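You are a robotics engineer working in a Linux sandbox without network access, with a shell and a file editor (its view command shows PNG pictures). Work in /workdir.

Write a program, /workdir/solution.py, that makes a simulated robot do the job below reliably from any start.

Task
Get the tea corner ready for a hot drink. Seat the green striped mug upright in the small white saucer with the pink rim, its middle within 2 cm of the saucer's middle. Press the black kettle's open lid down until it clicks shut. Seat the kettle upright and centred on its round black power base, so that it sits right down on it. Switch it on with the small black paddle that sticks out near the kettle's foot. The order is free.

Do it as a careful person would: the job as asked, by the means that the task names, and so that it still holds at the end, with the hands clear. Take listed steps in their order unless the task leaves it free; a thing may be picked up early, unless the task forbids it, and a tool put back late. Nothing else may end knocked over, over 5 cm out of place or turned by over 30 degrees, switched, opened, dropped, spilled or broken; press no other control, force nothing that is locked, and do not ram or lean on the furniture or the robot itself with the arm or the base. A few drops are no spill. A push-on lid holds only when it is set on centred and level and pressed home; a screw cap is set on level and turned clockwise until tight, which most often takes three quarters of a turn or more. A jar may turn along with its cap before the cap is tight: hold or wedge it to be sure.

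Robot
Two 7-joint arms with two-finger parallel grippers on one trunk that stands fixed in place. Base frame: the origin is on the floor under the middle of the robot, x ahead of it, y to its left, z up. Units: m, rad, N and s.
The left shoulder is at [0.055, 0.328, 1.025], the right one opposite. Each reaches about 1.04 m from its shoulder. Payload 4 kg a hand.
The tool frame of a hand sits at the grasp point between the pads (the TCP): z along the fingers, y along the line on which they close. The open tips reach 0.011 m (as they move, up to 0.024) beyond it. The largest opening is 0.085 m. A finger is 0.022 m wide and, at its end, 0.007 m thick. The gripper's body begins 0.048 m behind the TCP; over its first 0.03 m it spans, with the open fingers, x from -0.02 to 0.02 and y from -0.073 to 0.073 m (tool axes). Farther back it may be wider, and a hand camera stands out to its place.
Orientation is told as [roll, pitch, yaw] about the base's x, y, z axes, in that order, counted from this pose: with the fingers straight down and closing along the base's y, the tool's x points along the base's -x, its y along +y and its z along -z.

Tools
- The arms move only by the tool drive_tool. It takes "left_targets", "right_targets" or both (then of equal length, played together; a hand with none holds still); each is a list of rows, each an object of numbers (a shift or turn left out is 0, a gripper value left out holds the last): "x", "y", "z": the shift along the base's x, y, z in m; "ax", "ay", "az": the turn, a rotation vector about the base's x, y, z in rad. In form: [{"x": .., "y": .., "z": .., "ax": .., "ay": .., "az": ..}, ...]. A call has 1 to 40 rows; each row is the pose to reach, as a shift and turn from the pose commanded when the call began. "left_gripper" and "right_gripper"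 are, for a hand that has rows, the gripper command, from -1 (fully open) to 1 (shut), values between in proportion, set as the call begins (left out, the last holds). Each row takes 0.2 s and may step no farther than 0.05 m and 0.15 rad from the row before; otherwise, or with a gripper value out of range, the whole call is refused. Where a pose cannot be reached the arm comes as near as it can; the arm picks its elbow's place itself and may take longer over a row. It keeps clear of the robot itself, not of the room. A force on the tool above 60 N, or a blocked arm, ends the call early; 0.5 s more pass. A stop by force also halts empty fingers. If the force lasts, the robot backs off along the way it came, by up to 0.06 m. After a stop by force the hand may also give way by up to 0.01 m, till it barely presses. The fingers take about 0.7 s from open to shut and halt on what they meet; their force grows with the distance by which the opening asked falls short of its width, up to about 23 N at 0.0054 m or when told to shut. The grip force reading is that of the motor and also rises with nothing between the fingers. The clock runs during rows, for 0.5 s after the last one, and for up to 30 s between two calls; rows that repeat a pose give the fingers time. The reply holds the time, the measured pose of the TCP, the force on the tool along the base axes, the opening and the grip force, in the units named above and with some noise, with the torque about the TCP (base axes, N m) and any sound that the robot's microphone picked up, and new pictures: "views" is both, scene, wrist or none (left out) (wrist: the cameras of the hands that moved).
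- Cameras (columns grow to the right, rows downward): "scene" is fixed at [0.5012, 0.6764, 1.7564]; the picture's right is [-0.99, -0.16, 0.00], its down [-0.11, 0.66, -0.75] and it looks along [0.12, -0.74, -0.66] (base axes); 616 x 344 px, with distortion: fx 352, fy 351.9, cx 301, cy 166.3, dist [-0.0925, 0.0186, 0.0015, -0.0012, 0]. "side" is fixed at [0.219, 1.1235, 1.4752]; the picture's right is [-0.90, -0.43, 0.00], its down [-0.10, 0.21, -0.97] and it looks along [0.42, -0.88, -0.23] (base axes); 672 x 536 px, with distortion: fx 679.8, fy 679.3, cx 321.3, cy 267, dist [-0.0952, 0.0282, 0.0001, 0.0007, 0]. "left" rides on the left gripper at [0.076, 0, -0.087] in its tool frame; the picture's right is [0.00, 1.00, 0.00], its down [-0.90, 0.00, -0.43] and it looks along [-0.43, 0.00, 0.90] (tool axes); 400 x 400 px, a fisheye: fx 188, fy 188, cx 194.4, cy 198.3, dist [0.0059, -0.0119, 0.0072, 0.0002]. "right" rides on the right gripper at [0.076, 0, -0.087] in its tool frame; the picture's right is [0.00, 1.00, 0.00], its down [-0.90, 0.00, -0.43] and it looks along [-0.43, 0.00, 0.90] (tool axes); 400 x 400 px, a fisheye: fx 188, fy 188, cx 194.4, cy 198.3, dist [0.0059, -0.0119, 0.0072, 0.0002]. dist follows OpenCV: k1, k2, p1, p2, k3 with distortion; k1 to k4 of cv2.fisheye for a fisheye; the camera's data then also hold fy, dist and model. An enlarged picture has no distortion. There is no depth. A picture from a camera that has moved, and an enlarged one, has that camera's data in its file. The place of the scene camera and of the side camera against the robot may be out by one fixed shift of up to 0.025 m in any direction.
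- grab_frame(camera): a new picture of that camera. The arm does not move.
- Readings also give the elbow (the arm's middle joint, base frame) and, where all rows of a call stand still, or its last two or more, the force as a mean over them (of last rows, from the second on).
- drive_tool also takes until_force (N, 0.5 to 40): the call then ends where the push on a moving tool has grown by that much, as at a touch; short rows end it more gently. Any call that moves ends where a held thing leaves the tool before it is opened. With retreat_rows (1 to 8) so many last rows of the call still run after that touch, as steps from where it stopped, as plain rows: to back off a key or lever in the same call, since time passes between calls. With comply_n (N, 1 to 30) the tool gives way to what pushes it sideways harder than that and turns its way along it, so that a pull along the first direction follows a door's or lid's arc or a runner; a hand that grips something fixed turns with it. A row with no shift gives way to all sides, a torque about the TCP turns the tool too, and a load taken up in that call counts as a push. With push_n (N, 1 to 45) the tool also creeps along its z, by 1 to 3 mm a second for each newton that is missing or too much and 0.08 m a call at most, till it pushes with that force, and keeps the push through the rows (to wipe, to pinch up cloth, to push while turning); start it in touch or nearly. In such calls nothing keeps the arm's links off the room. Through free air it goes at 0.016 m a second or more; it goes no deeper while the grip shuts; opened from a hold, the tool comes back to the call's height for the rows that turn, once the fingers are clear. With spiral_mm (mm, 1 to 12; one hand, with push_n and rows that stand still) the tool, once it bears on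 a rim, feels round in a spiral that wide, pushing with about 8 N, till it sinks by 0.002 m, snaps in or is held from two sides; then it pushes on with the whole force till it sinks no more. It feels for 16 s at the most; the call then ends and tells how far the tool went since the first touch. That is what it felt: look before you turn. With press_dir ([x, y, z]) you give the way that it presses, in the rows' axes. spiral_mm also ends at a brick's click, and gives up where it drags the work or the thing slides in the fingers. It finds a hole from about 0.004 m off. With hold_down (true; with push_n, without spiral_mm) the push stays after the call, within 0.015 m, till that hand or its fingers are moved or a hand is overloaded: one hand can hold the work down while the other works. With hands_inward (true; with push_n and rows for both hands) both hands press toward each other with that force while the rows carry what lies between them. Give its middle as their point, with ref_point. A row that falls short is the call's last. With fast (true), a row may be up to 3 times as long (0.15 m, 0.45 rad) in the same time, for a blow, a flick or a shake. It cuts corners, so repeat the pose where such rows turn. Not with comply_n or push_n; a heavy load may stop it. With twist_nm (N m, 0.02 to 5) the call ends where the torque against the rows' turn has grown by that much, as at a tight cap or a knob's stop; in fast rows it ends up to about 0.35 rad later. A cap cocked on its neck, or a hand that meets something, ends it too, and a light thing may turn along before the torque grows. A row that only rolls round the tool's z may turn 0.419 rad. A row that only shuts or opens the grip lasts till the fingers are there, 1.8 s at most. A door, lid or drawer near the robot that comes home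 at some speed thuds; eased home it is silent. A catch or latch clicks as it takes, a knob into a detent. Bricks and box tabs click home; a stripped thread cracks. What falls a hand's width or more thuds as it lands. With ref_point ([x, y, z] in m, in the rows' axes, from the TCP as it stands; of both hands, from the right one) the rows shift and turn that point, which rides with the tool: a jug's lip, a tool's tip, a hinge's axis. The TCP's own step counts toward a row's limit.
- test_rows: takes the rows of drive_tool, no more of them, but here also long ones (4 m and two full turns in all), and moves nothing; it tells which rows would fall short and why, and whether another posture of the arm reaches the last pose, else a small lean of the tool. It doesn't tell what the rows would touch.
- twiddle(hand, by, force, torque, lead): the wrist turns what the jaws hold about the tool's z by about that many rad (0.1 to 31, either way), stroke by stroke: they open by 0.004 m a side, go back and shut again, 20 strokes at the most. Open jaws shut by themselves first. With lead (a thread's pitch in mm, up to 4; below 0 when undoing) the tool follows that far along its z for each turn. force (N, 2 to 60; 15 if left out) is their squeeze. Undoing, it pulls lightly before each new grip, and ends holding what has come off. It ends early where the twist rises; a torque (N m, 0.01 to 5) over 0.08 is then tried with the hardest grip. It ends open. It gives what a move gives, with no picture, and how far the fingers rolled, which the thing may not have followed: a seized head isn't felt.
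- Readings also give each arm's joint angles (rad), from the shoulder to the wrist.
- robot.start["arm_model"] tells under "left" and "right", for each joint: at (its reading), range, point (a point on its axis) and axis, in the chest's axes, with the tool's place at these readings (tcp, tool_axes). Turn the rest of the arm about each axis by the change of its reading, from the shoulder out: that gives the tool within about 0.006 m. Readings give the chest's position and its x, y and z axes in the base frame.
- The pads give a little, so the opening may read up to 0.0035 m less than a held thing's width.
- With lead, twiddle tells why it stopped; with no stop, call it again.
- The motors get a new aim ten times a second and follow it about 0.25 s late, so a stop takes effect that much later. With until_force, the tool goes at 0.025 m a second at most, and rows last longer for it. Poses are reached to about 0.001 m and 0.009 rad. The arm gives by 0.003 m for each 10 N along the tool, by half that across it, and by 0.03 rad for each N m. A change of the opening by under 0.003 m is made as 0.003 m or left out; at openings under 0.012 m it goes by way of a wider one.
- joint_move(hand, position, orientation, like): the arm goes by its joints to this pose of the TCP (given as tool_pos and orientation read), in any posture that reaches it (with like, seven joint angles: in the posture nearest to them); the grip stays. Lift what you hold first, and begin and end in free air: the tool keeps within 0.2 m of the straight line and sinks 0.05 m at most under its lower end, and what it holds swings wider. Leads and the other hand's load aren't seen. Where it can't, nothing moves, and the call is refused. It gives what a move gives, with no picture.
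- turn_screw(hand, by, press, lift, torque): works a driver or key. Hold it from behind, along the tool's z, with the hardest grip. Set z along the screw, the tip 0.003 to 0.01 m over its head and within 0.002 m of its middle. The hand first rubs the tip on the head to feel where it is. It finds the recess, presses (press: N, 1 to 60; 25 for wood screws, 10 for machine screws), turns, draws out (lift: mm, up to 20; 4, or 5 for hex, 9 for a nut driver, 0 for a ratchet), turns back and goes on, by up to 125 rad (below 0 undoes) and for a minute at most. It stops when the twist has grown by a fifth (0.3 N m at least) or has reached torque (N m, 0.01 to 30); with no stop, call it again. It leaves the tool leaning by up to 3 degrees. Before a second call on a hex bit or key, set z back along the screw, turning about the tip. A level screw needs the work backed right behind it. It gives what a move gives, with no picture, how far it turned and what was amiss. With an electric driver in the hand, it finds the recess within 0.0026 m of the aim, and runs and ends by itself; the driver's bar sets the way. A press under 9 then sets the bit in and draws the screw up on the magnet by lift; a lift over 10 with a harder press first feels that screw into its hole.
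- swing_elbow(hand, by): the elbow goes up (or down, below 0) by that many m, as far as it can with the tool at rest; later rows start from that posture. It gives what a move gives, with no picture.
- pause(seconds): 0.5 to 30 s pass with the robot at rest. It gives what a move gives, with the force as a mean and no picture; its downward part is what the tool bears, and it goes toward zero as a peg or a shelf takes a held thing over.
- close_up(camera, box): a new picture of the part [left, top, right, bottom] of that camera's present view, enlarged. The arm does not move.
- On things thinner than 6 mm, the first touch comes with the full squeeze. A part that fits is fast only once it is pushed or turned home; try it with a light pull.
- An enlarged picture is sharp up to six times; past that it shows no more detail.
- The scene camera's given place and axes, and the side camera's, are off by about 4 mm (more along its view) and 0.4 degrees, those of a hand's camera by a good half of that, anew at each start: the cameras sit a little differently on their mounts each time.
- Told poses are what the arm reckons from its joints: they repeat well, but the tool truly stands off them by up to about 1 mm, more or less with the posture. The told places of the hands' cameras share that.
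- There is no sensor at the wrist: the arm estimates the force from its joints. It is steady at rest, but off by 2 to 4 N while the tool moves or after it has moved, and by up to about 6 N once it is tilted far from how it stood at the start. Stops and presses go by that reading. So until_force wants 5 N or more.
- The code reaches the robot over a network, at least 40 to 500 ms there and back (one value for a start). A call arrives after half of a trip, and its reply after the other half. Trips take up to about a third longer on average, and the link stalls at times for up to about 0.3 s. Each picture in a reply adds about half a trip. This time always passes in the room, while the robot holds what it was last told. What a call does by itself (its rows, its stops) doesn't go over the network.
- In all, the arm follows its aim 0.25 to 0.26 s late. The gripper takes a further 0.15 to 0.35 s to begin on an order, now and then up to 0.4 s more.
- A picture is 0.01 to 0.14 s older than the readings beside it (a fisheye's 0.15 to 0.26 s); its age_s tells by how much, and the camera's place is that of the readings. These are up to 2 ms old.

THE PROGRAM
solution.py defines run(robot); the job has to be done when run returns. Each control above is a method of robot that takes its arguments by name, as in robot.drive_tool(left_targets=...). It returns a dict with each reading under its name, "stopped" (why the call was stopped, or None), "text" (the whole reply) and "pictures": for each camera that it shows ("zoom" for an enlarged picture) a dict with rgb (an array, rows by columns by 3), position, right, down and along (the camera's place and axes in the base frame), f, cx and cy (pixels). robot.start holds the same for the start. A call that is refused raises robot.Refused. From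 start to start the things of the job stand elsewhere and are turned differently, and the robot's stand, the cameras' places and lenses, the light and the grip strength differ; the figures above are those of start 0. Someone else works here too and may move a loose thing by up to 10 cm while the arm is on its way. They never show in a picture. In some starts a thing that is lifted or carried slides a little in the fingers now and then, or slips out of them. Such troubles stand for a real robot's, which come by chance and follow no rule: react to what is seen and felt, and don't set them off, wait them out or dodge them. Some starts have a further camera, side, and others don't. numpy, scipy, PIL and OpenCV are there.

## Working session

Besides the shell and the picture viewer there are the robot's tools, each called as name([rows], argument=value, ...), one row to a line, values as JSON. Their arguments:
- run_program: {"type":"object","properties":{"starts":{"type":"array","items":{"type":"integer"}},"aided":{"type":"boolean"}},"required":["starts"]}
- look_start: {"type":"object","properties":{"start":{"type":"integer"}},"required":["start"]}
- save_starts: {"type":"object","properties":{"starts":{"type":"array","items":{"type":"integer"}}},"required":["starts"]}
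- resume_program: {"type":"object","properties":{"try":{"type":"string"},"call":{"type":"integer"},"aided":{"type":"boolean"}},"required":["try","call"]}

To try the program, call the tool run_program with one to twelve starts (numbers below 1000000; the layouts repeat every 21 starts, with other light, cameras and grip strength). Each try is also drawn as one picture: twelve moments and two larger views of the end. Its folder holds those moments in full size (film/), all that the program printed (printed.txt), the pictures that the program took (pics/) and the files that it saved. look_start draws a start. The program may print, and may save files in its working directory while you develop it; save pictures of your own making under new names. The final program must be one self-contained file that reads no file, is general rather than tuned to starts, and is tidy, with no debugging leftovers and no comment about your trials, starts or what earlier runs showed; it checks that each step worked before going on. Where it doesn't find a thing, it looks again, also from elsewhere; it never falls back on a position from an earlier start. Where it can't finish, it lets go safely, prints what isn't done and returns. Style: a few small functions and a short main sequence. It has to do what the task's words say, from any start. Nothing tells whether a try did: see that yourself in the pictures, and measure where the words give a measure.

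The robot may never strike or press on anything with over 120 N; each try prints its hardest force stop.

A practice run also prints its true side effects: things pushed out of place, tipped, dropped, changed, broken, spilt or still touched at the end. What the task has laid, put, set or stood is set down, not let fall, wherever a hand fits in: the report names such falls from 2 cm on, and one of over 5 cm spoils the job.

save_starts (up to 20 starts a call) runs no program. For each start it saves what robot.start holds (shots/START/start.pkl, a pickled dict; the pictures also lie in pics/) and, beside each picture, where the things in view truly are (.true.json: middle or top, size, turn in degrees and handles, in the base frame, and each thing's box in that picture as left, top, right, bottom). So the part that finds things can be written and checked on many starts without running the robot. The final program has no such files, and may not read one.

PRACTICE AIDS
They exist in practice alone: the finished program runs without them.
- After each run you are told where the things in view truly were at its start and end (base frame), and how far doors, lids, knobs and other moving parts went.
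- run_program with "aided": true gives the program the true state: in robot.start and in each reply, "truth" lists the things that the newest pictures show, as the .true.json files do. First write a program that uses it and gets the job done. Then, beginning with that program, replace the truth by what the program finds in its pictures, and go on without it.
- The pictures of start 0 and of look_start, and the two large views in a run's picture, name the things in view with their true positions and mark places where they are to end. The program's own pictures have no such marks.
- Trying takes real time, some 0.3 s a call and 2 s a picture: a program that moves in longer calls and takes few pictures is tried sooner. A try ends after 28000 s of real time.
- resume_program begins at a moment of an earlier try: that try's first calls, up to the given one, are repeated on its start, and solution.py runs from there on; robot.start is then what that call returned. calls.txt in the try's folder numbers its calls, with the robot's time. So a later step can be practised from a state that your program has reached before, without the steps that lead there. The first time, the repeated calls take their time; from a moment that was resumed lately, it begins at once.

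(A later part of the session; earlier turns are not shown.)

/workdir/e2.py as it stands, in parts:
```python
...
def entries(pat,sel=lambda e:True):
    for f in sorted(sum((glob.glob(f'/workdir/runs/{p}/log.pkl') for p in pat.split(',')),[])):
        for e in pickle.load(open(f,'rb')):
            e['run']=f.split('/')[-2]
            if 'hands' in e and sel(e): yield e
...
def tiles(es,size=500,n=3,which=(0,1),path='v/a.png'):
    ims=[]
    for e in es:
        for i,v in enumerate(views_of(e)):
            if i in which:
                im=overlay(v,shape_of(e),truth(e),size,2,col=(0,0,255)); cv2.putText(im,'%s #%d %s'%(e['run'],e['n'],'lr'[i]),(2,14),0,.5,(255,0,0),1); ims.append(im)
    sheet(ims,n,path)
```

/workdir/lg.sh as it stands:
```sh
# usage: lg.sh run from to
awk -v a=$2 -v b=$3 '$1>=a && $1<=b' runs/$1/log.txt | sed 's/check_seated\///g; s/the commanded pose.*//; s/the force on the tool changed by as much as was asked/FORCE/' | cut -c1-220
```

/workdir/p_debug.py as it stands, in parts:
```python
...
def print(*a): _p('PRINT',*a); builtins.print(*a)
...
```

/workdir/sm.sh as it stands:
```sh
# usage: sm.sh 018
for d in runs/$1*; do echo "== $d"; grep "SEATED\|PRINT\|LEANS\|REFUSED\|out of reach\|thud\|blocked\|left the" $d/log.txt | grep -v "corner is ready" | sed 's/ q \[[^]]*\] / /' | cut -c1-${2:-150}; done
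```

run_program(starts=[163,184,205,226], aided=true)

```text
start 163: the program ran to its end; ended at 410 s after 286 calls; force stops 0; side effects: none; picture: runs/044_start163/film.png
truly, at the start (base frame, m): green mug middle [0.794, 0.398, 0.993], turned 180.0 degrees; rose saucer middle [0.857, 0.19, 0.955], turned 30.0 degrees; kettle lid middle [0.624, -0.019, 1.209], turned to 81.9 degrees (shut 0.0, open 82.0); kettle middle [0.641, -0.004, 1.047], turned -139.0 degrees; kettle base top [0.776, -0.26, 0.962], turned 12.0 degrees; kettle switch middle [0.562, 0.051, 0.967], turned to -0.0 degrees (shut 0.0, open 14.0); kettle base middle [0.776, -0.26, 0.956], turned 82.0 degrees
truly, at the end (base frame, m): green mug middle [0.843, 0.2, 1.0], turned 145.0 degrees; rose saucer middle [0.857, 0.19, 0.955], turned 31.0 degrees; kettle lid middle [0.807, -0.258, 1.17], turned to -0.0 degrees (shut 0.0, open 82.0); kettle middle [0.789, -0.276, 1.063], turned -131.0 degrees; kettle base top [0.809, -0.253, 0.962], turned -14.0 degrees; kettle switch middle [0.704, -0.233, 0.974], turned to 14.0 degrees (shut 0.0, open 14.0)
truly, parts that move: kettle lid turns from 0 (shut) to 82 (open) degrees: 81.9 at the start, -0 to 81.9 on the way, -0 at the end; kettle switch turns from 0 (shut) to 14 (open) degrees: -0 at the start, -0 to 14 on the way, 14 at the end; pull-out table slides from 0 (shut) to 340 (open) mm: 0 at the start, 0 to 0 on the way, 0 at the end; odds drawer slides from 0 (shut) to 350 (open) mm: 0 at the start, 0 to 0 on the way, 0 at the end; egg cup drawer slides from 0 (shut) to 350 (open) mm: 0 at the start, 0 to 0 on the way, 0 at the end; tea box lid turns from 0 (shut) to 92 (open) degrees: -0 at the start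, -0 to -0 on the way, -0 at the end; bread bin lid turns from 0 (shut) to 78 (open) degrees: -0 at the start, -0 to -0 on the way, -0 at the end; cutlery drawer slides from 0 (shut) to 350 (open) mm: 0 at the start, 0 to 0 on the way, 0 at the end
Seat the kettle on its base: the kettle does not stand in the middle of the power base.
The tea corner is ready.

start 184: the program ran to its end; ended at 325 s after 186 calls; force stops 0; side effects: none; picture: runs/044_start184/film.png
truly, at the start (base frame, m): green mug middle [0.794, 0.398, 0.993], turned 180.0 degrees; rose saucer middle [0.857, 0.19, 0.955], turned 30.0 degrees; kettle lid middle [0.624, -0.019, 1.209], turned to 81.9 degrees (shut 0.0, open 82.0); kettle middle [0.641, -0.004, 1.047], turned -139.0 degrees; kettle base top [0.776, -0.26, 0.962], turned 12.0 degrees; kettle switch middle [0.562, 0.051, 0.967], turned to -0.0 degrees (shut 0.0, open 14.0); kettle base middle [0.776, -0.26, 0.956], turned 82.0 degrees
truly, at the end (base frame, m): green mug middle [0.841, 0.201, 1.0], turned 145.0 degrees; rose saucer middle [0.857, 0.19, 0.955], turned 30.0 degrees; kettle lid middle [0.803, -0.265, 1.17], turned to -0.0 degrees (shut 0.0, open 82.0); kettle middle [0.785, -0.284, 1.064], turned -132.0 degrees; kettle base top [0.804, -0.256, 0.962], turned -8.0 degrees; kettle switch middle [0.701, -0.24, 0.973], turned to 14.0 degrees (shut 0.0, open 14.0)
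truly, parts that move: kettle lid turns from 0 (shut) to 82 (open) degrees: 81.9 at the start, -0 to 81.9 on the way, -0 at the end; kettle switch turns from 0 (shut) to 14 (open) degrees: -0 at the start, -0 to 14 on the way, 14 at the end; pull-out table slides from 0 (shut) to 340 (open) mm: 0 at the start, 0 to 0 on the way, 0 at the end; odds drawer slides from 0 (shut) to 350 (open) mm: 0 at the start, 0 to 0 on the way, 0 at the end; egg cup drawer slides from 0 (shut) to 350 (open) mm: 0 at the start, 0 to 0 on the way, 0 at the end; tea box lid turns from 0 (shut) to 92 (open) degrees: -0 at the start, -0 to -0 on the way, -0 at the end; bread bin lid turns from 0 (shut) to 78 (open) degrees: -0 at the start, -0 to -0 on the way, -0 at the end; cutlery drawer slides from 0 (shut) to 350 (open) mm: 0 at the start, 0 to 0 on the way, 0 at the end
The tea corner is ready.

start 205: the program ran to its end; ended at 764 s after 518 calls; force stops 0; side effects: none; picture: runs/044_start205/film.png
truly, at the start (base frame, m): green mug middle [0.794, 0.398, 0.993], turned 180.0 degrees; rose saucer middle [0.857, 0.19, 0.955], turned 30.0 degrees; kettle lid middle [0.624, -0.019, 1.209], turned to 81.9 degrees (shut 0.0, open 82.0); kettle middle [0.641, -0.004, 1.047], turned -139.0 degrees; kettle base top [0.776, -0.26, 0.962], turned 12.0 degrees; kettle switch middle [0.562, 0.051, 0.967], turned to -0.0 degrees (shut 0.0, open 14.0); kettle base middle [0.776, -0.26, 0.956], turned 82.0 degrees
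truly, at the end (base frame, m): green mug middle [0.842, 0.201, 1.0], turned 145.0 degrees; rose saucer middle [0.857, 0.19, 0.955], turned 30.0 degrees; kettle lid middle [0.82, -0.26, 1.17], turned to -0.0 degrees (shut 0.0, open 82.0); kettle middle [0.803, -0.278, 1.064], turned -133.0 degrees; kettle base top [0.819, -0.252, 0.962], turned -15.0 degrees; kettle switch middle [0.719, -0.233, 0.973], turned to 14.0 degrees (shut 0.0, open 14.0)
truly, parts that move: kettle lid turns from 0 (shut) to 82 (open) degrees: 81.9 at the start, -0 to 81.9 on the way, -0 at the end; kettle switch turns from 0 (shut) to 14 (open) degrees: -0 at the start, -0 to 14 on the way, 14 at the end; pull-out table slides from 0 (shut) to 340 (open) mm: 0 at the start, 0 to 0 on the way, 0 at the end; strip lamp switch turns from 0 (shut) to 18 (open) degrees: 0 at the start, 0 to 0 on the way, 0 at the end; odds drawer slides from 0 (shut) to 350 (open) mm: 0 at the start, 0 to 0 on the way, 0 at the end; egg cup drawer slides from 0 (shut) to 350 (open) mm: 0 at the start, 0 to 0 on the way, 0 at the end; tea box lid turns from 0 (shut) to 92 (open) degrees: -0 at the start, -0 to -0 on the way, -0 at the end; bread bin lid turns from 0 (shut) to 78 (open) degrees: -0 at the start, -0 to -0 on the way, -0 at the end
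Seat the kettle on its base: the kettle does not stand in the middle of the power base.
Seat the kettle on its base: the kettle could not be centred over the base.
Seat the kettle on its base: the kettle does not stay in its place.
The tea corner is ready.

start 226: the program ran to its end; ended at 381 s after 276 calls; force stops 0; side effects: none; picture: runs/044_start226/film.png
truly, at the start (base frame, m): green mug middle [0.794, 0.398, 0.993], turned 180.0 degrees; rose saucer middle [0.857, 0.19, 0.955], turned 30.0 degrees; kettle lid middle [0.624, -0.019, 1.209], turned to 81.9 degrees (shut 0.0, open 82.0); kettle middle [0.641, -0.004, 1.047], turned -139.0 degrees; kettle base top [0.776, -0.26, 0.962], turned 12.0 degrees; kettle switch middle [0.562, 0.051, 0.967], turned to -0.0 degrees (shut 0.0, open 14.0); kettle base middle [0.776, -0.26, 0.956], turned 82.0 degrees
truly, at the end (base frame, m): green mug middle [0.841, 0.202, 1.0], turned 145.0 degrees; rose saucer middle [0.856, 0.191, 0.955], turned 31.0 degrees; kettle lid middle [0.809, -0.26, 1.17], turned to -0.0 degrees (shut 0.0, open 82.0); kettle middle [0.791, -0.278, 1.063], turned -133.0 degrees; kettle base top [0.809, -0.254, 0.962], turned -12.0 degrees; kettle switch middle [0.707, -0.233, 0.974], turned to 14.0 degrees (shut 0.0, open 14.0)
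truly, parts that move: kettle lid turns from 0 (shut) to 82 (open) degrees: 81.9 at the start, -0 to 81.9 on the way, -0 at the end; kettle switch turns from 0 (shut) to 14 (open) degrees: -0 at the start, -0 to 14 on the way, 14 at the end; pull-out table slides from 0 (shut) to 340 (open) mm: 0 at the start, 0 to 0 on the way, 0 at the end; strip lamp switch turns from 0 (shut) to 18 (open) degrees: 0 at the start, 0 to 0 on the way, 0 at the end; odds drawer slides from 0 (shut) to 350 (open) mm: 0 at the start, 0 to 0 on the way, 0 at the end; egg cup drawer slides from 0 (shut) to 350 (open) mm: 0 at the start, 0 to 0 on the way, 0 at the end; tea box lid turns from 0 (shut) to 92 (open) degrees: -0 at the start, -0 to -0 on the way, -0 at the end; bread bin lid turns from 0 (shut) to 78 (open) degrees: -0 at the start, -0 to -0 on the way, -0 at the end
Seat the kettle on its base: the kettle does not stand in the middle of the power base.
The tea corner is ready.
```

```bash
cd /workdir && sh sm.sh 044; grep -n "STEP" runs/044_start163/log.txt; sh lg.sh 044_start163 60 190 | sed 's/ q \[[^]]*\] / /'
```

```text
== runs/044_start163
156   SEATED kettle off 10.4 lean 0.0 TRUE off 6.1 z 17.0 lean 0.0
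156 PRINT Seat the kettle on its base: the kettle does not stand in the middle of the power base.
179   V LEANS #125 kettle [ 0.805 -0.261  0.957] yaw -133 lean 0.7 M0.51 0.66z 0.40z ERR [-0.  1. -5.] [-0.  0.  0.]
277   SEATED kettle off 4.3 lean 0.0 TRUE off 1.5 z 16.0 lean 0.0
359   SEATED mug off 2.6 lean 0.0 TRUE off 3.3 z 7.0 lean 0.0
== runs/044_start184
180   SEATED kettle off 9.1 lean 0.0 TRUE off 6.5 z 17.0 lean 0.0
268   SEATED mug off 1.2 lean 0.0 TRUE off 1.1 z 7.0 lean 0.0
== runs/044_start205
170   SEATED kettle off 10.3 lean 0.0 TRUE off 5.5 z 16.0 lean 0.0
170 PRINT Seat the kettle on its base: the kettle does not stand in the middle of the power base.
311 PRINT Seat the kettle on its base: the kettle could not be centred over the base.
336   V LEANS #242 kettle [ 0.814 -0.239  0.965] yaw -128 lean 4.2 M0.58 0.73z 0.48z ERR [-0.  1. -3.] [-1.  2. -0.]
358   V LEANS #248 kettle [ 0.817 -0.241  0.969] yaw -129 lean 6.3 M0.68 0.61z 0.69 ERR [ 3. -1.  1.] [ 0. -1. -1.]
362   V LEANS #251 kettle [ 0.816 -0.24   0.968] yaw -128 lean 5.8 M0.53 0.65z 0.50 ERR [2. 0. 0.] [-0. -0. -0.]
362   V LEANS #255 kettle [ 0.862 -0.323  0.934] yaw -176 lean 6.0 M0.54 0.42z 0.56 ERR [ 48. -83. -34.] [  2.   7. -48.]
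371   V LEANS #258 kettle [ 0.867 -0.332  0.955] yaw -176 lean 4.0 M0.56 0.61z 0.55 ERR [ 53. -92. -13.] [ -0.   2. -48.]
388   V LEANS #267 kettle [ 0.827 -0.259  0.959] yaw -140 lean 7.2 M0.53 0.30z 0.56 ERR [  9. -19.  -9.] [  1.   7. -12.]
395   V LEANS #274 kettle [ 0.84  -0.266  0.968] yaw -141 lean 6.7 M0.58 0.19z 0.64 ERR [ 23. -25.   0.] [ -4.  -4. -14.]
395   V LEANS #278 kettle [ 0.817 -0.246  0.968] yaw -131 lean 9.8 M0.58 0.25z 0.63 ERR [-0. -5. -0.] [ 4.  6. -3.]
411   V LEANS #283 kettle [ 0.829 -0.25   0.967] yaw -134 lean 5.5 M0.53 0.57z 0.52 ERR [11. -9. -1.] [-0. -0. -6.]
411   V LEANS #287 kettle [ 0.819 -0.241  0.967] yaw -128 lean 6.0 M0.56 0.62z 0.55 ERR [ 2.  0. -0.] [ 0.  0. -0.]
420   V LEANS #290 kettle [ 0.837 -0.257  0.967] yaw -137 lean 5.6 M0.51 0.63z 0.48 ERR [ 19. -16.  -1.] [ -1.  -1. -10.]
420   V LEANS #294 kettle [ 0.868 -0.323  0.933] yaw -176 lean 5.9 M0.55 0.40z 0.58 ERR [ 51. -82. -35.] [  2.   6. -48.]
429   V LEANS #301 kettle [ 0.871 -0.332  0.952] yaw -176 lean 3.8 M0.56 0.64z 0.55 ERR [ 53. -91. -15.] [ -0.   3. -48.]
445   V LEANS #306 kettle [ 0.833 -0.258  0.965] yaw -147 lean 17.2 M0.51 0.26z 0.54 ERR [ 14. -17.  -3.] [ 10.  12. -19.]
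453   V LEANS #313 kettle [ 0.82  -0.249  0.966] yaw -128 lean 3.9 M0.58 0.21z 0.64 ERR [ 1. -7. -2.] [-3. -1. -1.]
453   V LEANS #317 kettle [ 0.817 -0.244  0.968] yaw -129 lean 7.0 M0.58 0.20z 0.64 ERR [-2. -3. -0.] [ 2.  3. -2.]
453 PRINT Seat the kettle on its base: the kettle does not stay in its place.
477   V LEANS #323 kettle [ 0.818 -0.239  0.967] yaw -128 lean 4.7 M0.54 0.70z 0.44z ERR [-1.  3. -1.] [-0.  2. -0.]
477   V LEANS #327 kettle [ 0.818 -0.239  0.967] yaw -128 lean 4.7 M0.54 0.70z 0.43z ERR [-1.  3. -1.] [-0.  2. -0.]
498   V LEANS #333 kettle [ 0.82  -0.242  0.968] yaw -128 lean 6.0 M0.67 0.62z 0.68 ERR [ 2. -0.  1.] [ 0. -0. -1.]
504   V LEANS #336 kettle [ 0.834 -0.256  0.966] yaw -137 lean 5.3 M0.50 0.63z 0.48 ERR [ 16. -15.  -1.] [ -0.   0. -10.]
504   V LEANS #340 kettle [ 0.868 -0.323  0.933] yaw -176 lean 6.2 M0.54 0.43z 0.56 ERR [ 50. -82. -35.] [  3.   7. -48.]
512   V LEANS #347 kettle [ 0.872 -0.335  0.956] yaw -176 lean 3.6 M0.55 0.62z 0.54 ERR [ 53. -93. -11.] [ -1.   2. -49.]
529   V LEANS #352 kettle [ 0.843 -0.266  0.965] yaw -155 lean 17.5 M0.49 0.20z 0.53 ERR [ 25. -24.  -2.] [ 11.  12. -27.]
536   V LEANS #359 kettle [ 0.818 -0.248  0.967] yaw -130 lean 8.8 M0.58 0.25z 0.63 ERR [-1. -6. -0.] [ 4.  6. -3.]
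551   V LEANS #372 kettle [ 0.834 -0.254  0.965] yaw -135 lean 5.1 M0.53 0.64z 0.52 ERR [ 15. -11.  -2.] [ 1.  0. -9.]
560   V LEANS #375 kettle [ 0.822 -0.244  0.968] yaw -127 lean 5.0 M0.62 0.58z 0.62 ERR [ 3. -2.  1.] [-0. -1. -2.]
632   SEATED kettle off 8.8 lean 0.0 TRUE off 6.1 z 17.0 lean 0.0
711   SEATED mug off 1.2 lean 0.0 TRUE off 1.9 z 7.0 lean 0.0
== runs/044_start226
146   SEATED kettle off 13.9 lean 0.0 TRUE off 9.8 z 17.7 lean 1.6
146 PRINT Seat the kettle on its base: the kettle does not stand in the middle of the power base.
259   SEATED kettle off 9.4 lean 0.0 TRUE off 3.3 z 16.0 lean 0.0
333   SEATED mug off 0.3 lean 0.0 TRUE off 1.9 z 7.0 lean 0.0
8:20 STEP shut_lid
32:67 STEP seat_kettle
95:179 STEP seat_kettle
162:303 STEP seat_mug
208:371 STEP switch_on
60 #31 r d press [0.661 0.016 1.225] F [-5. -1. -1.] gap 0.0000 
61 #32 r d shut_lid [ 0.629 -0.012  1.297] F [-5.  0. -1.] gap 0.0000 
66 #33 r j travel [ 0.42  -0.45   1.265] F [-2.  2. -1.] gap 0.0000 
67 #34 r d travel [ 0.42  -0.449  1.265] F [-4.  1. -1.] gap 0.0849 
67 STEP seat_kettle
67   V find near #36 kettle [0.663 0.019 0.945] yaw -138 lean 0.0 M0.65 0.74z 0.54z ERR [0. 4. 0.] [0. 0. 1.]
67   V find wide #38 power base [0.949 0.385 0.945] yaw -96 lean 0.0 M0.20 0.23 -0.02 ERR [173. 645.   0.]
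67   V find wide #38 power base [0.645 0.028 0.945] yaw 139 lean 0.0 M0.23 0.28 0.16 ERR [-131.  288.    0.]
67   V find wide #38 power base [ 0.773 -0.259  0.945] yaw 119 lean 0.0 M0.79 0.25 0.85 ERR [-3.  1.  0.]
67   V find wide #38 power base [ 0.773 -0.259  0.945] yaw -129 lean 0.0 M0.79 0.25 0.85 ERR [-3.  1.  0.]
67   V find near #40 power base [ 0.769 -0.263  0.945] yaw 107 lean 0.0 M0.81 0.16z 0.88z ERR [-7. -3.  0.]
67   V CORD cord [ 0.8   -0.3    0.928] yaw -46 lean 1.2 M0.64 0.51 0.70
85 #43 r j travel [ 0.463 -0.022  1.245] F [-0.  3. -1.] gap 0.0849 
87 #44 r d travel [0.512 0.016 1.09 ] F [ 2.  0. -3.] gap 0.0621 
87   V approach near #46 kettle [0.663 0.015 0.945] yaw -140 lean 0.0 M0.72 0.78z 0.70 ERR [ 1. -1.  0.] [ 0.  0. -1.]
90 #47 r d approach [ 0.538 -0.014  1.083] F [-0.  3. -4.] gap 0.0621 
90   V approach near #49 kettle [0.663 0.015 0.945] yaw -140 lean 0.0 M0.63 0.71z 0.60 ERR [-0. -0.  0.] [ 0.  0. -1.]
95 #50 r d seat_kettle [ 0.574 -0.058  1.07 ] F [ 0.  2. -3.] gap 0.0621 
97 #51 r d grasp [ 0.573 -0.059  1.069] F [-1.  1. -1.] gap 0.0391 
100 #52 r d carry [ 0.575 -0.058  1.112] F [  1.   1. -17.] gap 0.0391 
100   V held #54 kettle [0.67  0.02  0.995] yaw -139 lean 4.3 M0.43 0.67z 0.24 ERR [-0.  3.  1.] [ 1. -0.  0.] BASE {'top': [0.776, -0.26, 0.962], 'yaw': 12.0}
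105 #55 r d carry [ 0.608 -0.27   1.112] F [  0.   1. -17.] gap 0.0391 
105   V held #57 kettle [ 0.694 -0.186  0.993] yaw -134 lean 2.9 M0.36 0.69z 0.18 ERR [0. 6. 2.] [ 1. -1.  1.] BASE {'top': [0.776, -0.26, 0.962], 'yaw': 12.0}
107 #58 r d carry [ 0.613 -0.307  1.113] F [ -1.   1. -16.] gap 0.0389 
107   V held #60 kettle [ 0.696 -0.223  0.991] yaw -132 lean 2.1 M0.37 0.66z 0.25 ERR [1. 1. 1.] [-0. -1.  1.] BASE {'top': [0.776, -0.26, 0.962], 'yaw': 12.0}
110 #61 r d carry [ 0.619 -0.342  1.113] F [  0.   2. -16.] gap 0.0389 
110   V held #63 kettle [ 0.7   -0.256  0.991] yaw -131 lean 1.9 M0.36 0.64z 0.25 ERR [3. 2. 2.] [ 0. -2.  1.] BASE {'top': [0.776, -0.26, 0.962], 'yaw': 12.0}
113 #64 r d carry [ 0.624 -0.378  1.113] F [  2.   2. -17.] gap 0.0389 
113   V held #66 kettle [ 0.706 -0.294  0.989] yaw -132 lean 1.6 M0.40 0.70z 0.29 ERR [3. 0. 2.] [-0. -2.  0.] BASE {'top': [0.776, -0.26, 0.962], 'yaw': 12.0}
116 #67 r d carry [ 0.631 -0.412  1.113] F [  1.   3. -15.] gap 0.0389 
116   V held #69 kettle [ 0.712 -0.329  0.988] yaw -132 lean 1.0 M0.39 0.72z 0.28 ERR [2. 3. 1.] [ 1. -1.  1.] BASE {'top': [0.776, -0.26, 0.962], 'yaw': 12.0}
118 #70 r d carry [ 0.634 -0.448  1.113] F [  0.   1. -17.] gap 0.0389 
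122 #71 l j travel [0.638 0.034 1.245] F [-0. -0.  1.] gap 0.0851 
124 #72 l d travel [0.666 0.018 1.166] F [ 0. -0.  1.] gap 0.0851 
124   V held #74 kettle [ 0.713 -0.365  0.985] yaw -132 lean 0.6 M0.49 0.68z 0.27 ERR [ 2.  2. -0.] [ 0. -1.  1.] BASE {'top': [0.776, -0.26, 0.962], 'yaw': 12.0}
124   V spot near #76 power base [ 0.774 -0.251  0.945] yaw -152 lean 0.0 M0.75 0.75z 0.00z ERR [-2.  9.  0.]
127 #77 r d carry [ 0.641 -0.435  1.103] F [ -3.  -0. -17.] gap 0.0389 
127   V held #79 kettle [ 0.716 -0.352  0.975] yaw -131 lean 1.3 M0.50 0.71z 0.31 ERR [ 1. -1. -1.] [-0. -0. -1.] BASE {'top': [0.776, -0.26, 0.962], 'yaw': 12.0}
127   V spot near #81 power base [ 0.774 -0.252  0.945] yaw -146 lean 0.0 M0.71 0.71z 0.00z ERR [-2.  8.  0.]
131 #82 r d carry [ 0.676 -0.402  1.101] F [  0.  -0. -15.] gap 0.0384 
131   V held #84 kettle [ 0.752 -0.313  0.977] yaw -129 lean 1.0 M0.50 0.70z 0.30 ERR [2. 1. 1.] [ 0. -1. -0.] BASE {'top': [0.776, -0.26, 0.962], 'yaw': 12.0}
131   V spot near #86 power base [ 0.773 -0.256  0.945] yaw -16 lean 0.0 M0.72 0.72z 0.00z ERR [-3.  4.  0.]
136 #87 r d carry [ 0.705 -0.378  1.103] F [ -1.  -0. -14.] gap 0.0384 
136   V held #89 kettle [ 0.781 -0.293  0.976] yaw -130 lean 0.4 M0.48 0.67z 0.28 ERR [ 1.  1. -0.] [-0. -1.  0.] BASE {'top': [0.791, -0.261, 0.962], 'yaw': 2.0}
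136   V spot near #91 power base [ 0.79  -0.254  0.945] yaw -79 lean 0.0 M0.75 0.75z 0.00z ERR [-1.  7.  0.]
139 #92 r d carry [ 0.718 -0.343  1.102] F [ -1.  -2. -14.] gap 0.0384 
139   V held #94 kettle [ 0.805 -0.255  0.98 ] yaw -132 lean 3.7 M0.47 0.66z 0.22 ERR [ 1. 13.  4.] [ 4. -1.  3.] BASE {'top': [0.802, -0.257, 0.962], 'yaw': -7.0}
139   V spot near #96 power base [ 0.802 -0.252  0.945] yaw -136 lean 0.0 M0.68 0.68z 0.00z ERR [-0.  5.  0.]
143 #97 r d carry [ 0.724 -0.339  1.106] F [ -1.   0. -15.] gap 0.0384 
143   V held #99 kettle [ 0.805 -0.255  0.976] yaw -132 lean 1.1 M0.44 0.61z 0.22 ERR [-1. 13.  2.] [ 3. -1.  3.] BASE {'top': [0.803, -0.256, 0.962], 'yaw': -8.0}
143   V spot near #101 power base [ 0.802 -0.253  0.945] yaw 11 lean 0.0 M0.65 0.65z 0.00z ERR [-1.  3.  0.]
147 #102 r d carry [ 0.725 -0.339  1.104] F [ -2.   0. -16.] gap 0.0384 
150 #103 r d seat_kettle [ 0.725 -0.343  1.087] F [  0.   1. -13.] gap 0.0368 ["stopped in row 15 (right hand): FORCE; 
154 #104 r d let_go [ 0.724 -0.343  1.085] F [-1.  2. -2.] gap 0.0612 
156 #105 r d let_go [ 0.64  -0.278  1.115] F [ 1. -1. -3.] gap 0.0612 
156   V find near #107 kettle [ 0.807 -0.262  0.961] yaw -134 lean 0.0 M0.74 0.74z 0.74 ERR [ 2. -0. -1.] [ 0.  0. -1.]
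156   V check_seated near #109 power base [ 0.801 -0.255  0.945] yaw 130 lean 0.0 M0.52 0.61z 0.42z ERR [-3.  1.  0.]
156   V check_seated wide #111 power base [ 0.803 -0.256  0.945] yaw 39 lean 0.0 M0.50 0.65 0.25 ERR [-1.  0.  0.]
156   V check_seated near #113 power base [ 0.801 -0.255  0.945] yaw -114 lean 0.0 M0.52 0.62z 0.42z ERR [-3.  1.  0.]
156   SEATED kettle off 10.4 lean 0.0 TRUE off 6.1 z 17.0 lean 0.0
156 PRINT Seat the kettle on its base: the kettle does not stand in the middle of the power base.
163 #114 l d travel [0.639 0.032 1.245] F [0. 0. 1.] gap 0.0851 
167 #115 l j travel [0.42  0.45  1.265] F [2. 1. 1.] gap 0.0851 
168 #116 l d travel [0.42  0.45  1.265] F [2. 1. 0.] gap 0.0851 
169 #117 r d travel [ 0.589 -0.282  1.245] F [-1.  1. -4.] gap 0.0612 
178 #118 r j travel [ 0.42  -0.45   1.266] F [-4.  0. -2.] gap 0.0612 
179 #119 r d travel [ 0.421 -0.45   1.264] F [-2.  0. -2.] gap 0.0851 
179 STEP seat_kettle
179   V find near #121 kettle [ 0.805 -0.26   0.961] yaw -133 lean 0.0 M0.49 0.64z 0.39z ERR [-1.  2. -1.] [0. 0. 0.]
179   V find wide #123 kettle [ 0.806 -0.257  0.961] yaw -132 lean 0.0 M0.49 0.65 0.38 ERR [ 0.  5. -1.] [0. 0. 1.]
179   V find near #125 kettle [ 0.805 -0.259  0.961] yaw -133 lean 0.0 M0.50 0.65z 0.40z ERR [-1.  2. -1.] [0. 0. 0.]
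179   V LEANS #125 kettle [ 0.805 -0.261  0.957] yaw -133 lean 0.7 M0.51 0.66z 0.40z ERR [-0.  1. -5.] [-0.  0.  0.]
179   V spot near #127 power base [ 0.8   -0.258  0.945] yaw 123 lean 0.0 M0.61 0.37z 0.71z ERR [-4. -2.  0.]
```

View /workdir/runs/044_start205/film.png

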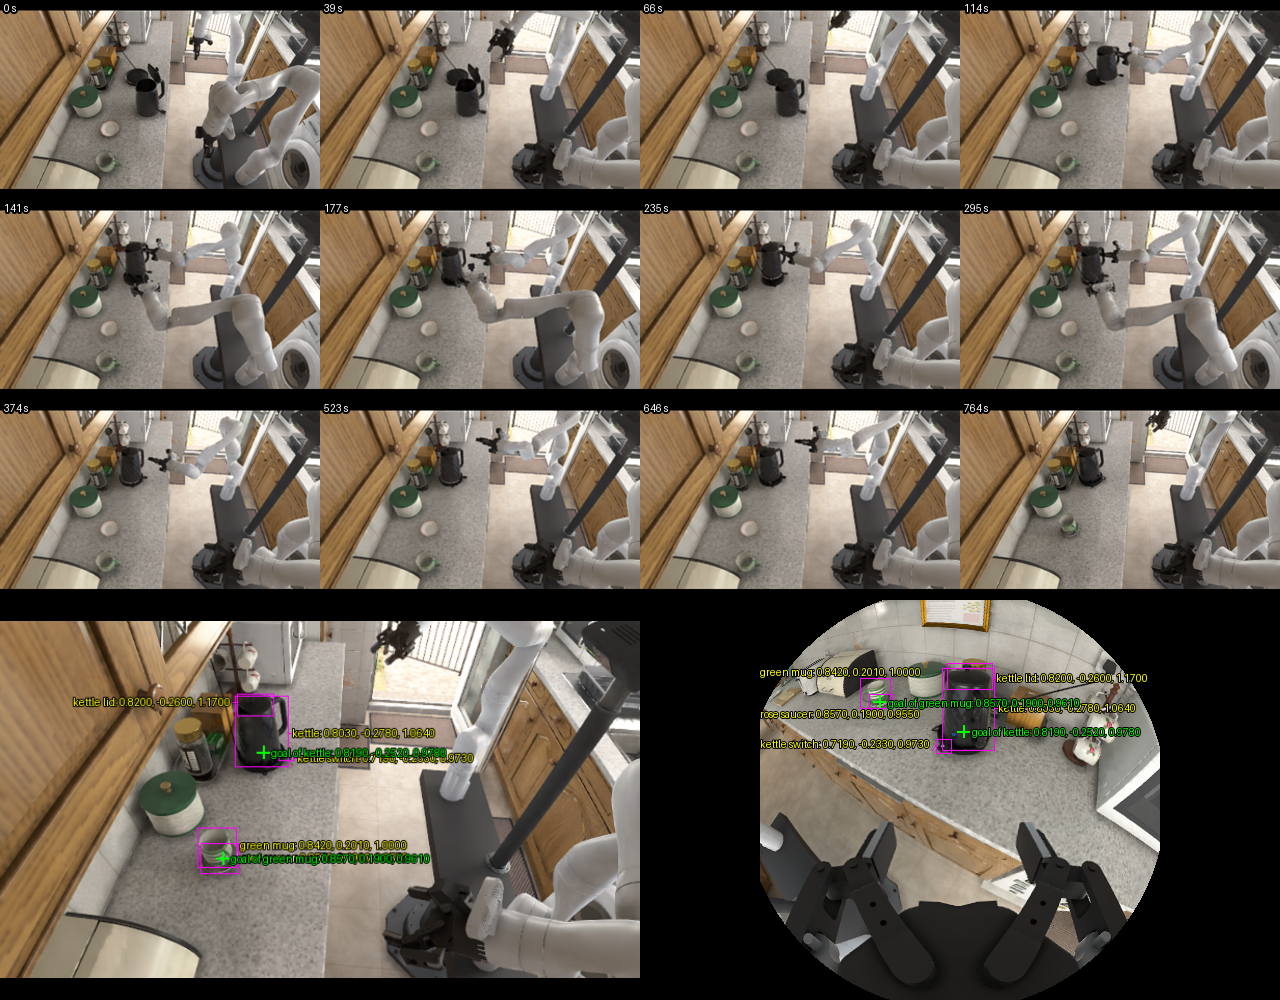

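```bash
cd /workdir && cat e2.py; echo -----; cat u1.py; echo -----; cat show.py | head -40; for s in 184 205 226; do echo == $s; grep "V held\|V spot near" runs/044_start$s/log.txt | awk '$1>120 && $1<175' | cut -c1-200; done
```

```text
import pickle,glob,sys,time,types,numpy as np,cv2
from dev import proj,bgr,sheet,draw
exec(open('/workdir/p_head.py').read()+open('/workdir/p_vision.py').read())
np.set_printoptions(suppress=True,linewidth=200)
def t_kettle(T):
    k=T['kettle']
    A=[[.029,0,.1025],[.116,0,.119]]; B=[k['centre'],k['handles'][0]]
    if k['tilt']<1:
        R=turn(UP*rad(k['yaw'])); return Pose(np.array(k['centre'])-R@A[0]+.0005*UP,R)
    A=np.array(A+[[.0592,0,.209],[.0339,-.0591,.022]]); B=np.array(B+[T['kettle lid']['pivot'],T['kettle switch']['pivot']])
    R=Rotation.align_vectors(B-B.mean(0),A-A.mean(0))[0].as_matrix()
    return Pose(B.mean(0)-R@A.mean(0),R)
def t_base(T): return Pose(np.r_[T['kettle base_top']['top'][:2],COUNTER],np.eye(3))
def t_mug(T):
    m=T['green mug']; a=rad(m['yaw']); return Pose(np.array(m['centre'])-.0205*level(a)-.048*UP,turn(UP*a))
def t_saucer(T): return Pose(np.r_[T['rose saucer']['centre'][:2],COUNTER],np.eye(3))
TR={'kettle':t_kettle,'power base':t_base,'mug':t_mug,'saucer':t_saucer}
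def shape_of(e): return {'kettle':OPEN_KETTLE if e['open'] else KETTLE,'power base':BASE,'mug':MUG,'saucer':SAUCER}[e['name']]
def entries(pat,sel=lambda e:True):
    for f in sorted(sum((glob.glob(f'/workdir/runs/{p}/log.pkl') for p in pat.split(',')),[])):
        for e in pickle.load(open(f,'rb')):
            e['run']=f.split('/')[-2]
            if 'hands' in e and sel(e): yield e
def views_of(e,true_cover=False):
    cover=None
    if e['cover']:
        sh={'power base':KETTLE,'saucer':MUG}[e['name']]; cover=(sh,TR[sh.name](e['truth']) if true_cover else Pose(*e['cover']))
    sides=('left','right') if len(e['pics'])==2 else ('left',)
    return [View(p,types.SimpleNamespace(pose=Pose(*h[0]),gap=h[1],lens_offset=offset_of(e,sd)),cover) for p,h,sd in zip(e['pics'],e['hands'],sides)]
_OFF={}
def offset_of(e,side):
    if 'offsets' in e: return e['offsets'][side]
    k=(int(e['run'].split('start')[1]),side)
    if k not in _OFF:
        s=pickle.load(open('/workdir/shots/%d/start.pkl'%k[0],'rb'))
        _OFF[k]=lens_offset(s['pictures'][side],Pose(np.array(s[side+'_tool_pos']),Rotation.from_euler('xyz',s[side+'_orientation']).as_matrix()@np.diag([-1.,1,-1])))
    return _OFF[k]
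def truth(e): return TR[e['name']](e['truth'])
def overlay(v,shape,pose,size=None,scale=2,im=None,col=(0,255,255),g=.7):
    p=v.picture
    if im is None:
        im=bgr(p,g,scale); m=cv2.resize(np.isnan(v.cues['dark']).astype('uint8'),None,fx=scale,fy=scale,interpolation=0)>0
        im[m]=im[m]*.7+np.array([70,0,0])
    eyes=((v.eye-pose.pos)@pose.rot)[None]; rows=shape.edges
    if shape.cone: rows=np.r_[cone_edges(eyes,*shape.cone)[0],rows]
    n=np.cross(rows[:,3:6],rows[:,:3]-eyes); n/=np.linalg.norm(n,axis=1,keepdims=True)
    X=(rows[:,:3]+rows[:,9:10]*n)@pose.rot.T+pose.pos
    uv=proj(p,X)*scale+(scale-1)/2
    for u in uv: cv2.circle(im,tuple(np.clip(u*16,-1e6,1e6).astype(int).tolist()),18,col,-1,cv2.LINE_AA,4)
    if size is None: return im
    c=(uv.min(0)+uv.max(0))/2; h=int(np.clip((uv.max(0)-uv.min(0)).max()*1.25,60,400*scale))
    return cv2.resize(cv2.getRectSubPix(im,(h,h),tuple(map(float,np.clip(c,0,np.array(im.shape[1::-1])-1)))),(size,size),interpolation=cv2.INTER_AREA)
def tiles(es,size=500,n=3,which=(0,1),path='v/a.png'):
    ims=[]
    for e in es:
        for i,v in enumerate(views_of(e)):
            if i in which:
                im=overlay(v,shape_of(e),truth(e),size,2,col=(0,0,255)); cv2.putText(im,'%s #%d %s'%(e['run'],e['n'],'lr'[i]),(2,14),0,.5,(255,0,0),1); ims.append(im)
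    sheet(ims,n,path)
-----
from e2 import *
import json
from PIL import Image
def pic(run,n):
    f=glob.glob(f'/workdir/runs/{run}/pics/{n:03d}_*.png'); assert len(f)==1,f
    p={k:(np.array(v) if k in('position','right','down','along') else v) for k,v in json.load(open(f[0][:-3]+'json')).items()}
    p['rgb']=np.array(Image.open(f[0]).convert('RGB')); return p
def view(run,n,gap=.085,cover=None):
    p=pic(run,n); eye,ax=camera_pose(p)
    M=np.c_[[0,1,0],[-.903,0,-.43],[-.43,0,.903]]; rot=ax@M.T
    return View(p,types.SimpleNamespace(pose=Pose(eye-rot@[.076,0,-.087],rot),gap=gap,lens_offset=np.zeros(3)),cover)
def show(shape,vs,p): return '%s yaw %.0f M %.2f %s'%(p.pos.round(3),np.degrees(yaw(p)),match(shape,vs,p),np.round([match(shape,[v],p) for v in vs],2))
if __name__=='__main__':
    r='026_start113'
    for a,b in((126,127),(142,143),(153,154)):
        vs=[view(r,a),view(r,b)]; print(a)
        for reg in [(np.array([0.7, y, COUNTER]), (0.25, 0.17)) for y in (0.45, 0.15, -0.15, -0.45)]+[(np.array([.817,.419,COUNTER]),(.12,.12))]:
            print('  ',show(MUG,vs,locate(MUG,vs,*reg)))
    for a,b in((124,125),(128,129),(140,141),(151,152)):
        vs=[view(r,a),view(r,b)]
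        for near in ([.817,.419],[.82,.32],[.95,-.25]):
            print(a,near,show(MUG,vs,locate(MUG,vs,np.r_[near,COUNTER],(.06,.06),count=4000)))
-----
from ev import *
def show(cases,path='v/a.png',n=4,size=390):
    ims=[]
    for run,tag,shape,truth,z in cases:
        for r,t,es in groups(run,[tag]):
            vs=[mkview(e) for e in es]; T=truth(es[-1]['truth'])
            p=locate(shape,vs,np.r_[T.pos[:2],z],(.12,.12)) if shape.name!='mug' or tag!='survey2' else locate(shape,vs,np.r_[.7,.25,z],(.25,.4))
            for v in vs:
                im=overlay(v,shape,T,None,3,col=(0,255,0)); im=overlay(v,shape,p,size,3,im,(0,0,255))
                cv2.putText(im,'%s %s T%.2f p%.2f %.0f'%(r,t,match(shape,[v],T),match(shape,[v],p),1000*apart(p,T)),(2,14),0,.45,(255,0,0),1); ims.append(im)
    sheet(ims,n,path)
if __name__=='__main__':
    show([('007_start9','wpre',KETTLE,t_kettle,COUNTER),('007_start5','wpre',KETTLE,t_kettle,COUNTER),('008_start17','wpre',KETTLE,t_kettle,COUNTER),('008_start17','spre',KETTLE,t_kettle,.961),
      ('008_start1','survey2',MUG,t_mug,COUNTER),('007_start2','mpre',MUG,t_mug,COUNTER),('008_start20','mpre',MUG,t_mug,COUNTER),('007_start15','lidpre',OPEN_KETTLE,t_kettle,COUNTER)])
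== 184
121   V held #55 kettle [ 0.705 -0.253  0.989] yaw -131 lean 0.6 M0.38 0.71z 0.23 ERR [ 6. -2.  4.] [-0. -2. -1.] BASE {'top': [0.776, -0.26, 0.962], 'yaw': 12.0}
124   V held #58 kettle [ 0.708 -0.284  0.989] yaw -129 lean 1.2 M0.41 0.73z 0.29 ERR [5. 1. 4.] [ 0. -2.  1.] BASE {'top': [0.776, -0.26, 0.962], 'yaw': 12.0}
128   V held #61 kettle [ 0.718 -0.328  0.987] yaw -132 lean 0.4 M0.41 0.75z 0.31 ERR [2. 2. 4.] [ 0. -1.  1.] BASE {'top': [0.776, -0.26, 0.962], 'yaw': 12.0}
137   V held #66 kettle [ 0.719 -0.358  0.986] yaw -131 lean 0.7 M0.51 0.71z 0.30 ERR [2. 1. 3.] [ 0. -1.  0.] BASE {'top': [0.776, -0.26, 0.962], 'yaw': 12.0}
137   V spot near #68 power base [ 0.775 -0.256  0.945] yaw 177 lean 0.0 M0.86 0.86z 0.00z ERR [-1.  4.  0.]
142   V held #71 kettle [ 0.716 -0.355  0.975] yaw -130 lean 0.8 M0.45 0.61z 0.27 ERR [-0. -1.  2.] [-0.  0. -0.] BASE {'top': [0.776, -0.26, 0.962], 'yaw': 12.0}
142   V spot near #73 power base [ 0.775 -0.256  0.945] yaw 57 lean 0.0 M0.85 0.85z 0.00z ERR [-1.  4.  0.]
146   V held #76 kettle [ 0.753 -0.319  0.975] yaw -130 lean 0.1 M0.52 0.73z 0.27 ERR [0. 0. 2.] [ 0. -0.  0.] BASE {'top': [0.776, -0.26, 0.962], 'yaw': 12.0}
146   V spot near #78 power base [ 0.776 -0.259  0.945] yaw 50 lean 0.0 M0.87 0.87z 0.00z ERR [0. 1. 0.]
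152   V held #81 kettle [ 0.784 -0.294  0.978] yaw -130 lean 0.7 M0.49 0.66z 0.29 ERR [1. 2. 2.] [ 0. -1.  1.] BASE {'top': [0.79, -0.26, 0.962], 'yaw': 3.0}
152   V spot near #83 power base [ 0.79  -0.258  0.945] yaw 127 lean 0.0 M0.87 0.87z 0.00z ERR [0. 2. 0.]
157   V held #86 kettle [ 0.804 -0.265  0.977] yaw -134 lean 1.8 M0.47 0.65z 0.21 ERR [-1. 10.  3.] [ 3. -0.  2.] BASE {'top': [0.8, -0.258, 0.962], 'yaw': -5.0}
157   V spot near #88 power base [ 0.8   -0.256  0.945] yaw -9 lean 0.0 M0.74 0.74z 0.00z ERR [0. 2. 0.]
162   V held #91 kettle [ 0.806 -0.26   0.977] yaw -133 lean 0.9 M0.47 0.65z 0.20 ERR [-1. 12.  4.] [ 4. -0.  2.] BASE {'top': [0.802, -0.257, 0.962], 'yaw': -7.0}
162   V spot near #93 power base [ 0.802 -0.255  0.945] yaw -68 lean 0.0 M0.75 0.75z 0.00z ERR [-0.  2.  0.]
166   V held #96 kettle [ 0.804 -0.258  0.973] yaw -131 lean 0.9 M0.51 0.70z 0.20 ERR [-1.  8.  4.] [3. 0. 1.] BASE {'top': [0.803, -0.256, 0.962], 'yaw': -8.0}
166   V spot near #98 power base [ 0.803 -0.255  0.945] yaw 153 lean 0.0 M0.76 0.76z 0.00z ERR [-0.  1.  0.]
== 205
128   V held #66 kettle [ 0.725 -0.361  0.987] yaw -132 lean 0.7 M0.53 0.75z 0.24 ERR [2. 6. 2.] [ 2. -1.  1.] BASE {'top': [0.776, -0.26, 0.962], 'yaw': 12.0}
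128   V spot near #68 power base [ 0.777 -0.255  0.945] yaw 113 lean 0.0 M0.79 0.79z 0.00z ERR [1. 5. 0.]
132   V held #71 kettle [ 0.721 -0.359  0.974] yaw -131 lean 1.7 M0.52 0.72z 0.28 ERR [2. 2. 1.] [ 0. -1.  1.] BASE {'top': [0.776, -0.26, 0.962], 'yaw': 12.0}
132   V spot near #73 power base [ 0.777 -0.257  0.945] yaw 91 lean 0.0 M0.77 0.77z 0.00z ERR [1. 3. 0.]
137   V held #76 kettle [ 0.759 -0.321  0.978] yaw -131 lean 0.6 M0.54 0.74z 0.28 ERR [2. 4. 2.] [ 1. -1.  1.] BASE {'top': [0.776, -0.26, 0.962], 'yaw': 12.0}
137   V spot near #78 power base [ 0.778 -0.26   0.945] yaw 139 lean 0.0 M0.81 0.81z 0.00z ERR [2. 0. 0.]
141   V held #81 kettle [ 0.789 -0.299  0.975] yaw -131 lean 0.8 M0.51 0.68z 0.30 ERR [2. 3. 2.] [ 1. -1.  1.] BASE {'top': [0.789, -0.261, 0.962], 'yaw': 4.0}
141   V spot near #83 power base [ 0.79  -0.26   0.945] yaw -147 lean 0.0 M0.78 0.78z 0.00z ERR [1. 1. 0.]
145   V held #86 kettle [ 0.803 -0.27   0.977] yaw -134 lean 1.1 M0.49 0.67z 0.22 ERR [-2. 12.  3.] [3. 1. 3.] BASE {'top': [0.799, -0.26, 0.962], 'yaw': -3.0}
145   V spot near #88 power base [ 0.8   -0.259  0.945] yaw 120 lean 0.0 M0.64 0.64z 0.00z ERR [1. 1. 0.]
149   V held #91 kettle [ 0.807 -0.266  0.975] yaw -134 lean 0.6 M0.49 0.69z 0.20 ERR [1. 8. 3.] [ 3.  1. -0.] BASE {'top': [0.801, -0.259, 0.962], 'yaw': -5.0}
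149   V spot near #93 power base [ 0.803 -0.258  0.945] yaw 53 lean 0.0 M0.67 0.67z 0.00z ERR [2. 1. 0.]
153   V held #96 kettle [ 0.805 -0.262  0.974] yaw -132 lean 0.8 M0.50 0.70z 0.19 ERR [-1.  7.  4.] [ 3.  2. -0.] BASE {'top': [0.802, -0.258, 0.962], 'yaw': -6.0}
153   V spot near #98 power base [ 0.803 -0.257  0.945] yaw 117 lean 0.0 M0.69 0.69z 0.00z ERR [1. 1. 0.]
157   V held #101 kettle [ 0.805 -0.258  0.975] yaw -131 lean 0.5 M0.50 0.70z 0.19 ERR [-0.  6.  4.] [ 3.  1. -1.] BASE {'top': [0.803, -0.257, 0.962], 'yaw': -7.0}
157   V spot near #103 power base [ 0.804 -0.255  0.945] yaw 11 lean 0.0 M0.71 0.71z 0.00z ERR [1. 2. 0.]
== 226
121   V held #72 kettle [ 0.718 -0.354  0.977] yaw -131 lean 0.3 M0.49 0.69z 0.24 ERR [0. 1. 2.] [ 1. -0.  0.] BASE {'top': [0.776, -0.26, 0.962], 'yaw': 12.0}
121   V spot near #74 power base [ 0.775 -0.255  0.945] yaw -75 lean 0.0 M0.81 0.81z 0.00z ERR [-1.  5.  0.]
124   V held #77 kettle [ 0.753 -0.319  0.975] yaw -130 lean 0.2 M0.54 0.75z 0.25 ERR [1. 2. 2.] [ 1. -0. -0.] BASE {'top': [0.776, -0.26, 0.962], 'yaw': 12.0}
124   V spot near #79 power base [ 0.776 -0.259  0.945] yaw -68 lean 0.0 M0.85 0.85z 0.00z ERR [0. 1. 0.]
128   V held #82 kettle [ 0.785 -0.295  0.977] yaw -130 lean 0.4 M0.51 0.69z 0.25 ERR [1. 3. 2.] [ 1. -0.  0.] BASE {'top': [0.79, -0.261, 0.962], 'yaw': 3.0}
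128   V spot near #84 power base [ 0.79  -0.26   0.945] yaw 77 lean 0.0 M0.83 0.83z 0.00z ERR [-0.  1.  0.]
131   V held #87 kettle [ 0.803 -0.262  0.98 ] yaw -133 lean 2.6 M0.49 0.67z 0.20 ERR [-1. 13.  5.] [5. 0. 2.] BASE {'top': [0.8, -0.258, 0.962], 'yaw': -5.0}
131   V spot near #89 power base [ 0.8   -0.257  0.945] yaw 11 lean 0.0 M0.70 0.70z 0.00z ERR [-0.  1.  0.]
135   V held #92 kettle [ 0.804 -0.258  0.977] yaw -131 lean 0.8 M0.50 0.67z 0.21 ERR [-1. 13.  5.] [4. 0. 1.] BASE {'top': [0.802, -0.257, 0.962], 'yaw': -7.0}
135   V spot near #94 power base [ 0.802 -0.256  0.945] yaw -106 lean 0.0 M0.71 0.71z 0.00z ERR [-0.  1.  0.]
168   V spot near #120 power base [ 0.806 -0.259  0.945] yaw 68 lean 0.0 M0.68 0.53z 0.75z ERR [ 4. -2.  0.]
```

```bash
cd /workdir && cat > w1.py <<'E'
from e2 import *
es=[e for e in entries('044_start226',lambda e:e['name']=='kettle' and 'see_held' in e['tag'] and 123<e['t']<140)]
for e in es:
    k=e['truth']['kettle']; print(e['n'],k,[ (n,e['truth'][n].get('pivot')) for n in('kettle lid','kettle switch')], e['hands'][1][0][0].round(4), e['hands'][1][1])
tiles(es[1:],520,3,(0,),'v/a.png')
tiles(es[1:],520,3,(1,),'v/b.png')
E
python3 w1.py
```

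```text
77 {'name': 'kettle', 'centre': [0.734, -0.341, 1.076], 'size': [0.205, 0.148, 0.205], 'yaw': -130.0, 'tilt': 1, 'foot_top_z': [0.97, 1.181], 'handles': [[0.678, -0.407, 1.094]]} [('kettle lid', [0.715, -0.362, 1.182]), ('kettle switch', [0.685, -0.309, 0.994])] [ 0.6791 -0.4041  1.1051] 0.0378
82 {'name': 'kettle', 'centre': [0.765, -0.317, 1.078], 'size': [0.205, 0.148, 0.205], 'yaw': -130.0, 'tilt': 1, 'foot_top_z': [0.974, 1.183], 'handles': [[0.708, -0.383, 1.096]]} [('kettle lid', [0.745, -0.338, 1.185]), ('kettle switch', [0.717, -0.284, 0.997])] [ 0.7091 -0.3802  1.1073] 0.0378
87 {'name': 'kettle', 'centre': [0.78, -0.29, 1.077], 'size': [0.205, 0.148, 0.205], 'yaw': -135.0, 'tilt': 4, 'foot_top_z': [0.969, 1.186], 'handles': [[0.718, -0.351, 1.095]]} [('kettle lid', [0.754, -0.306, 1.184]), ('kettle switch', [0.737, -0.257, 0.993])] [ 0.7184 -0.3482  1.1067] 0.0378
92 {'name': 'kettle', 'centre': [0.784, -0.284, 1.075], 'size': [0.205, 0.148, 0.205], 'yaw': -133.0, 'tilt': 5, 'foot_top_z': [0.963, 1.188], 'handles': [[0.725, -0.347, 1.096]]} [('kettle lid', [0.762, -0.298, 1.183]), ('kettle switch', [0.738, -0.255, 0.992])] [ 0.7255 -0.3439  1.1081] 0.0378
```

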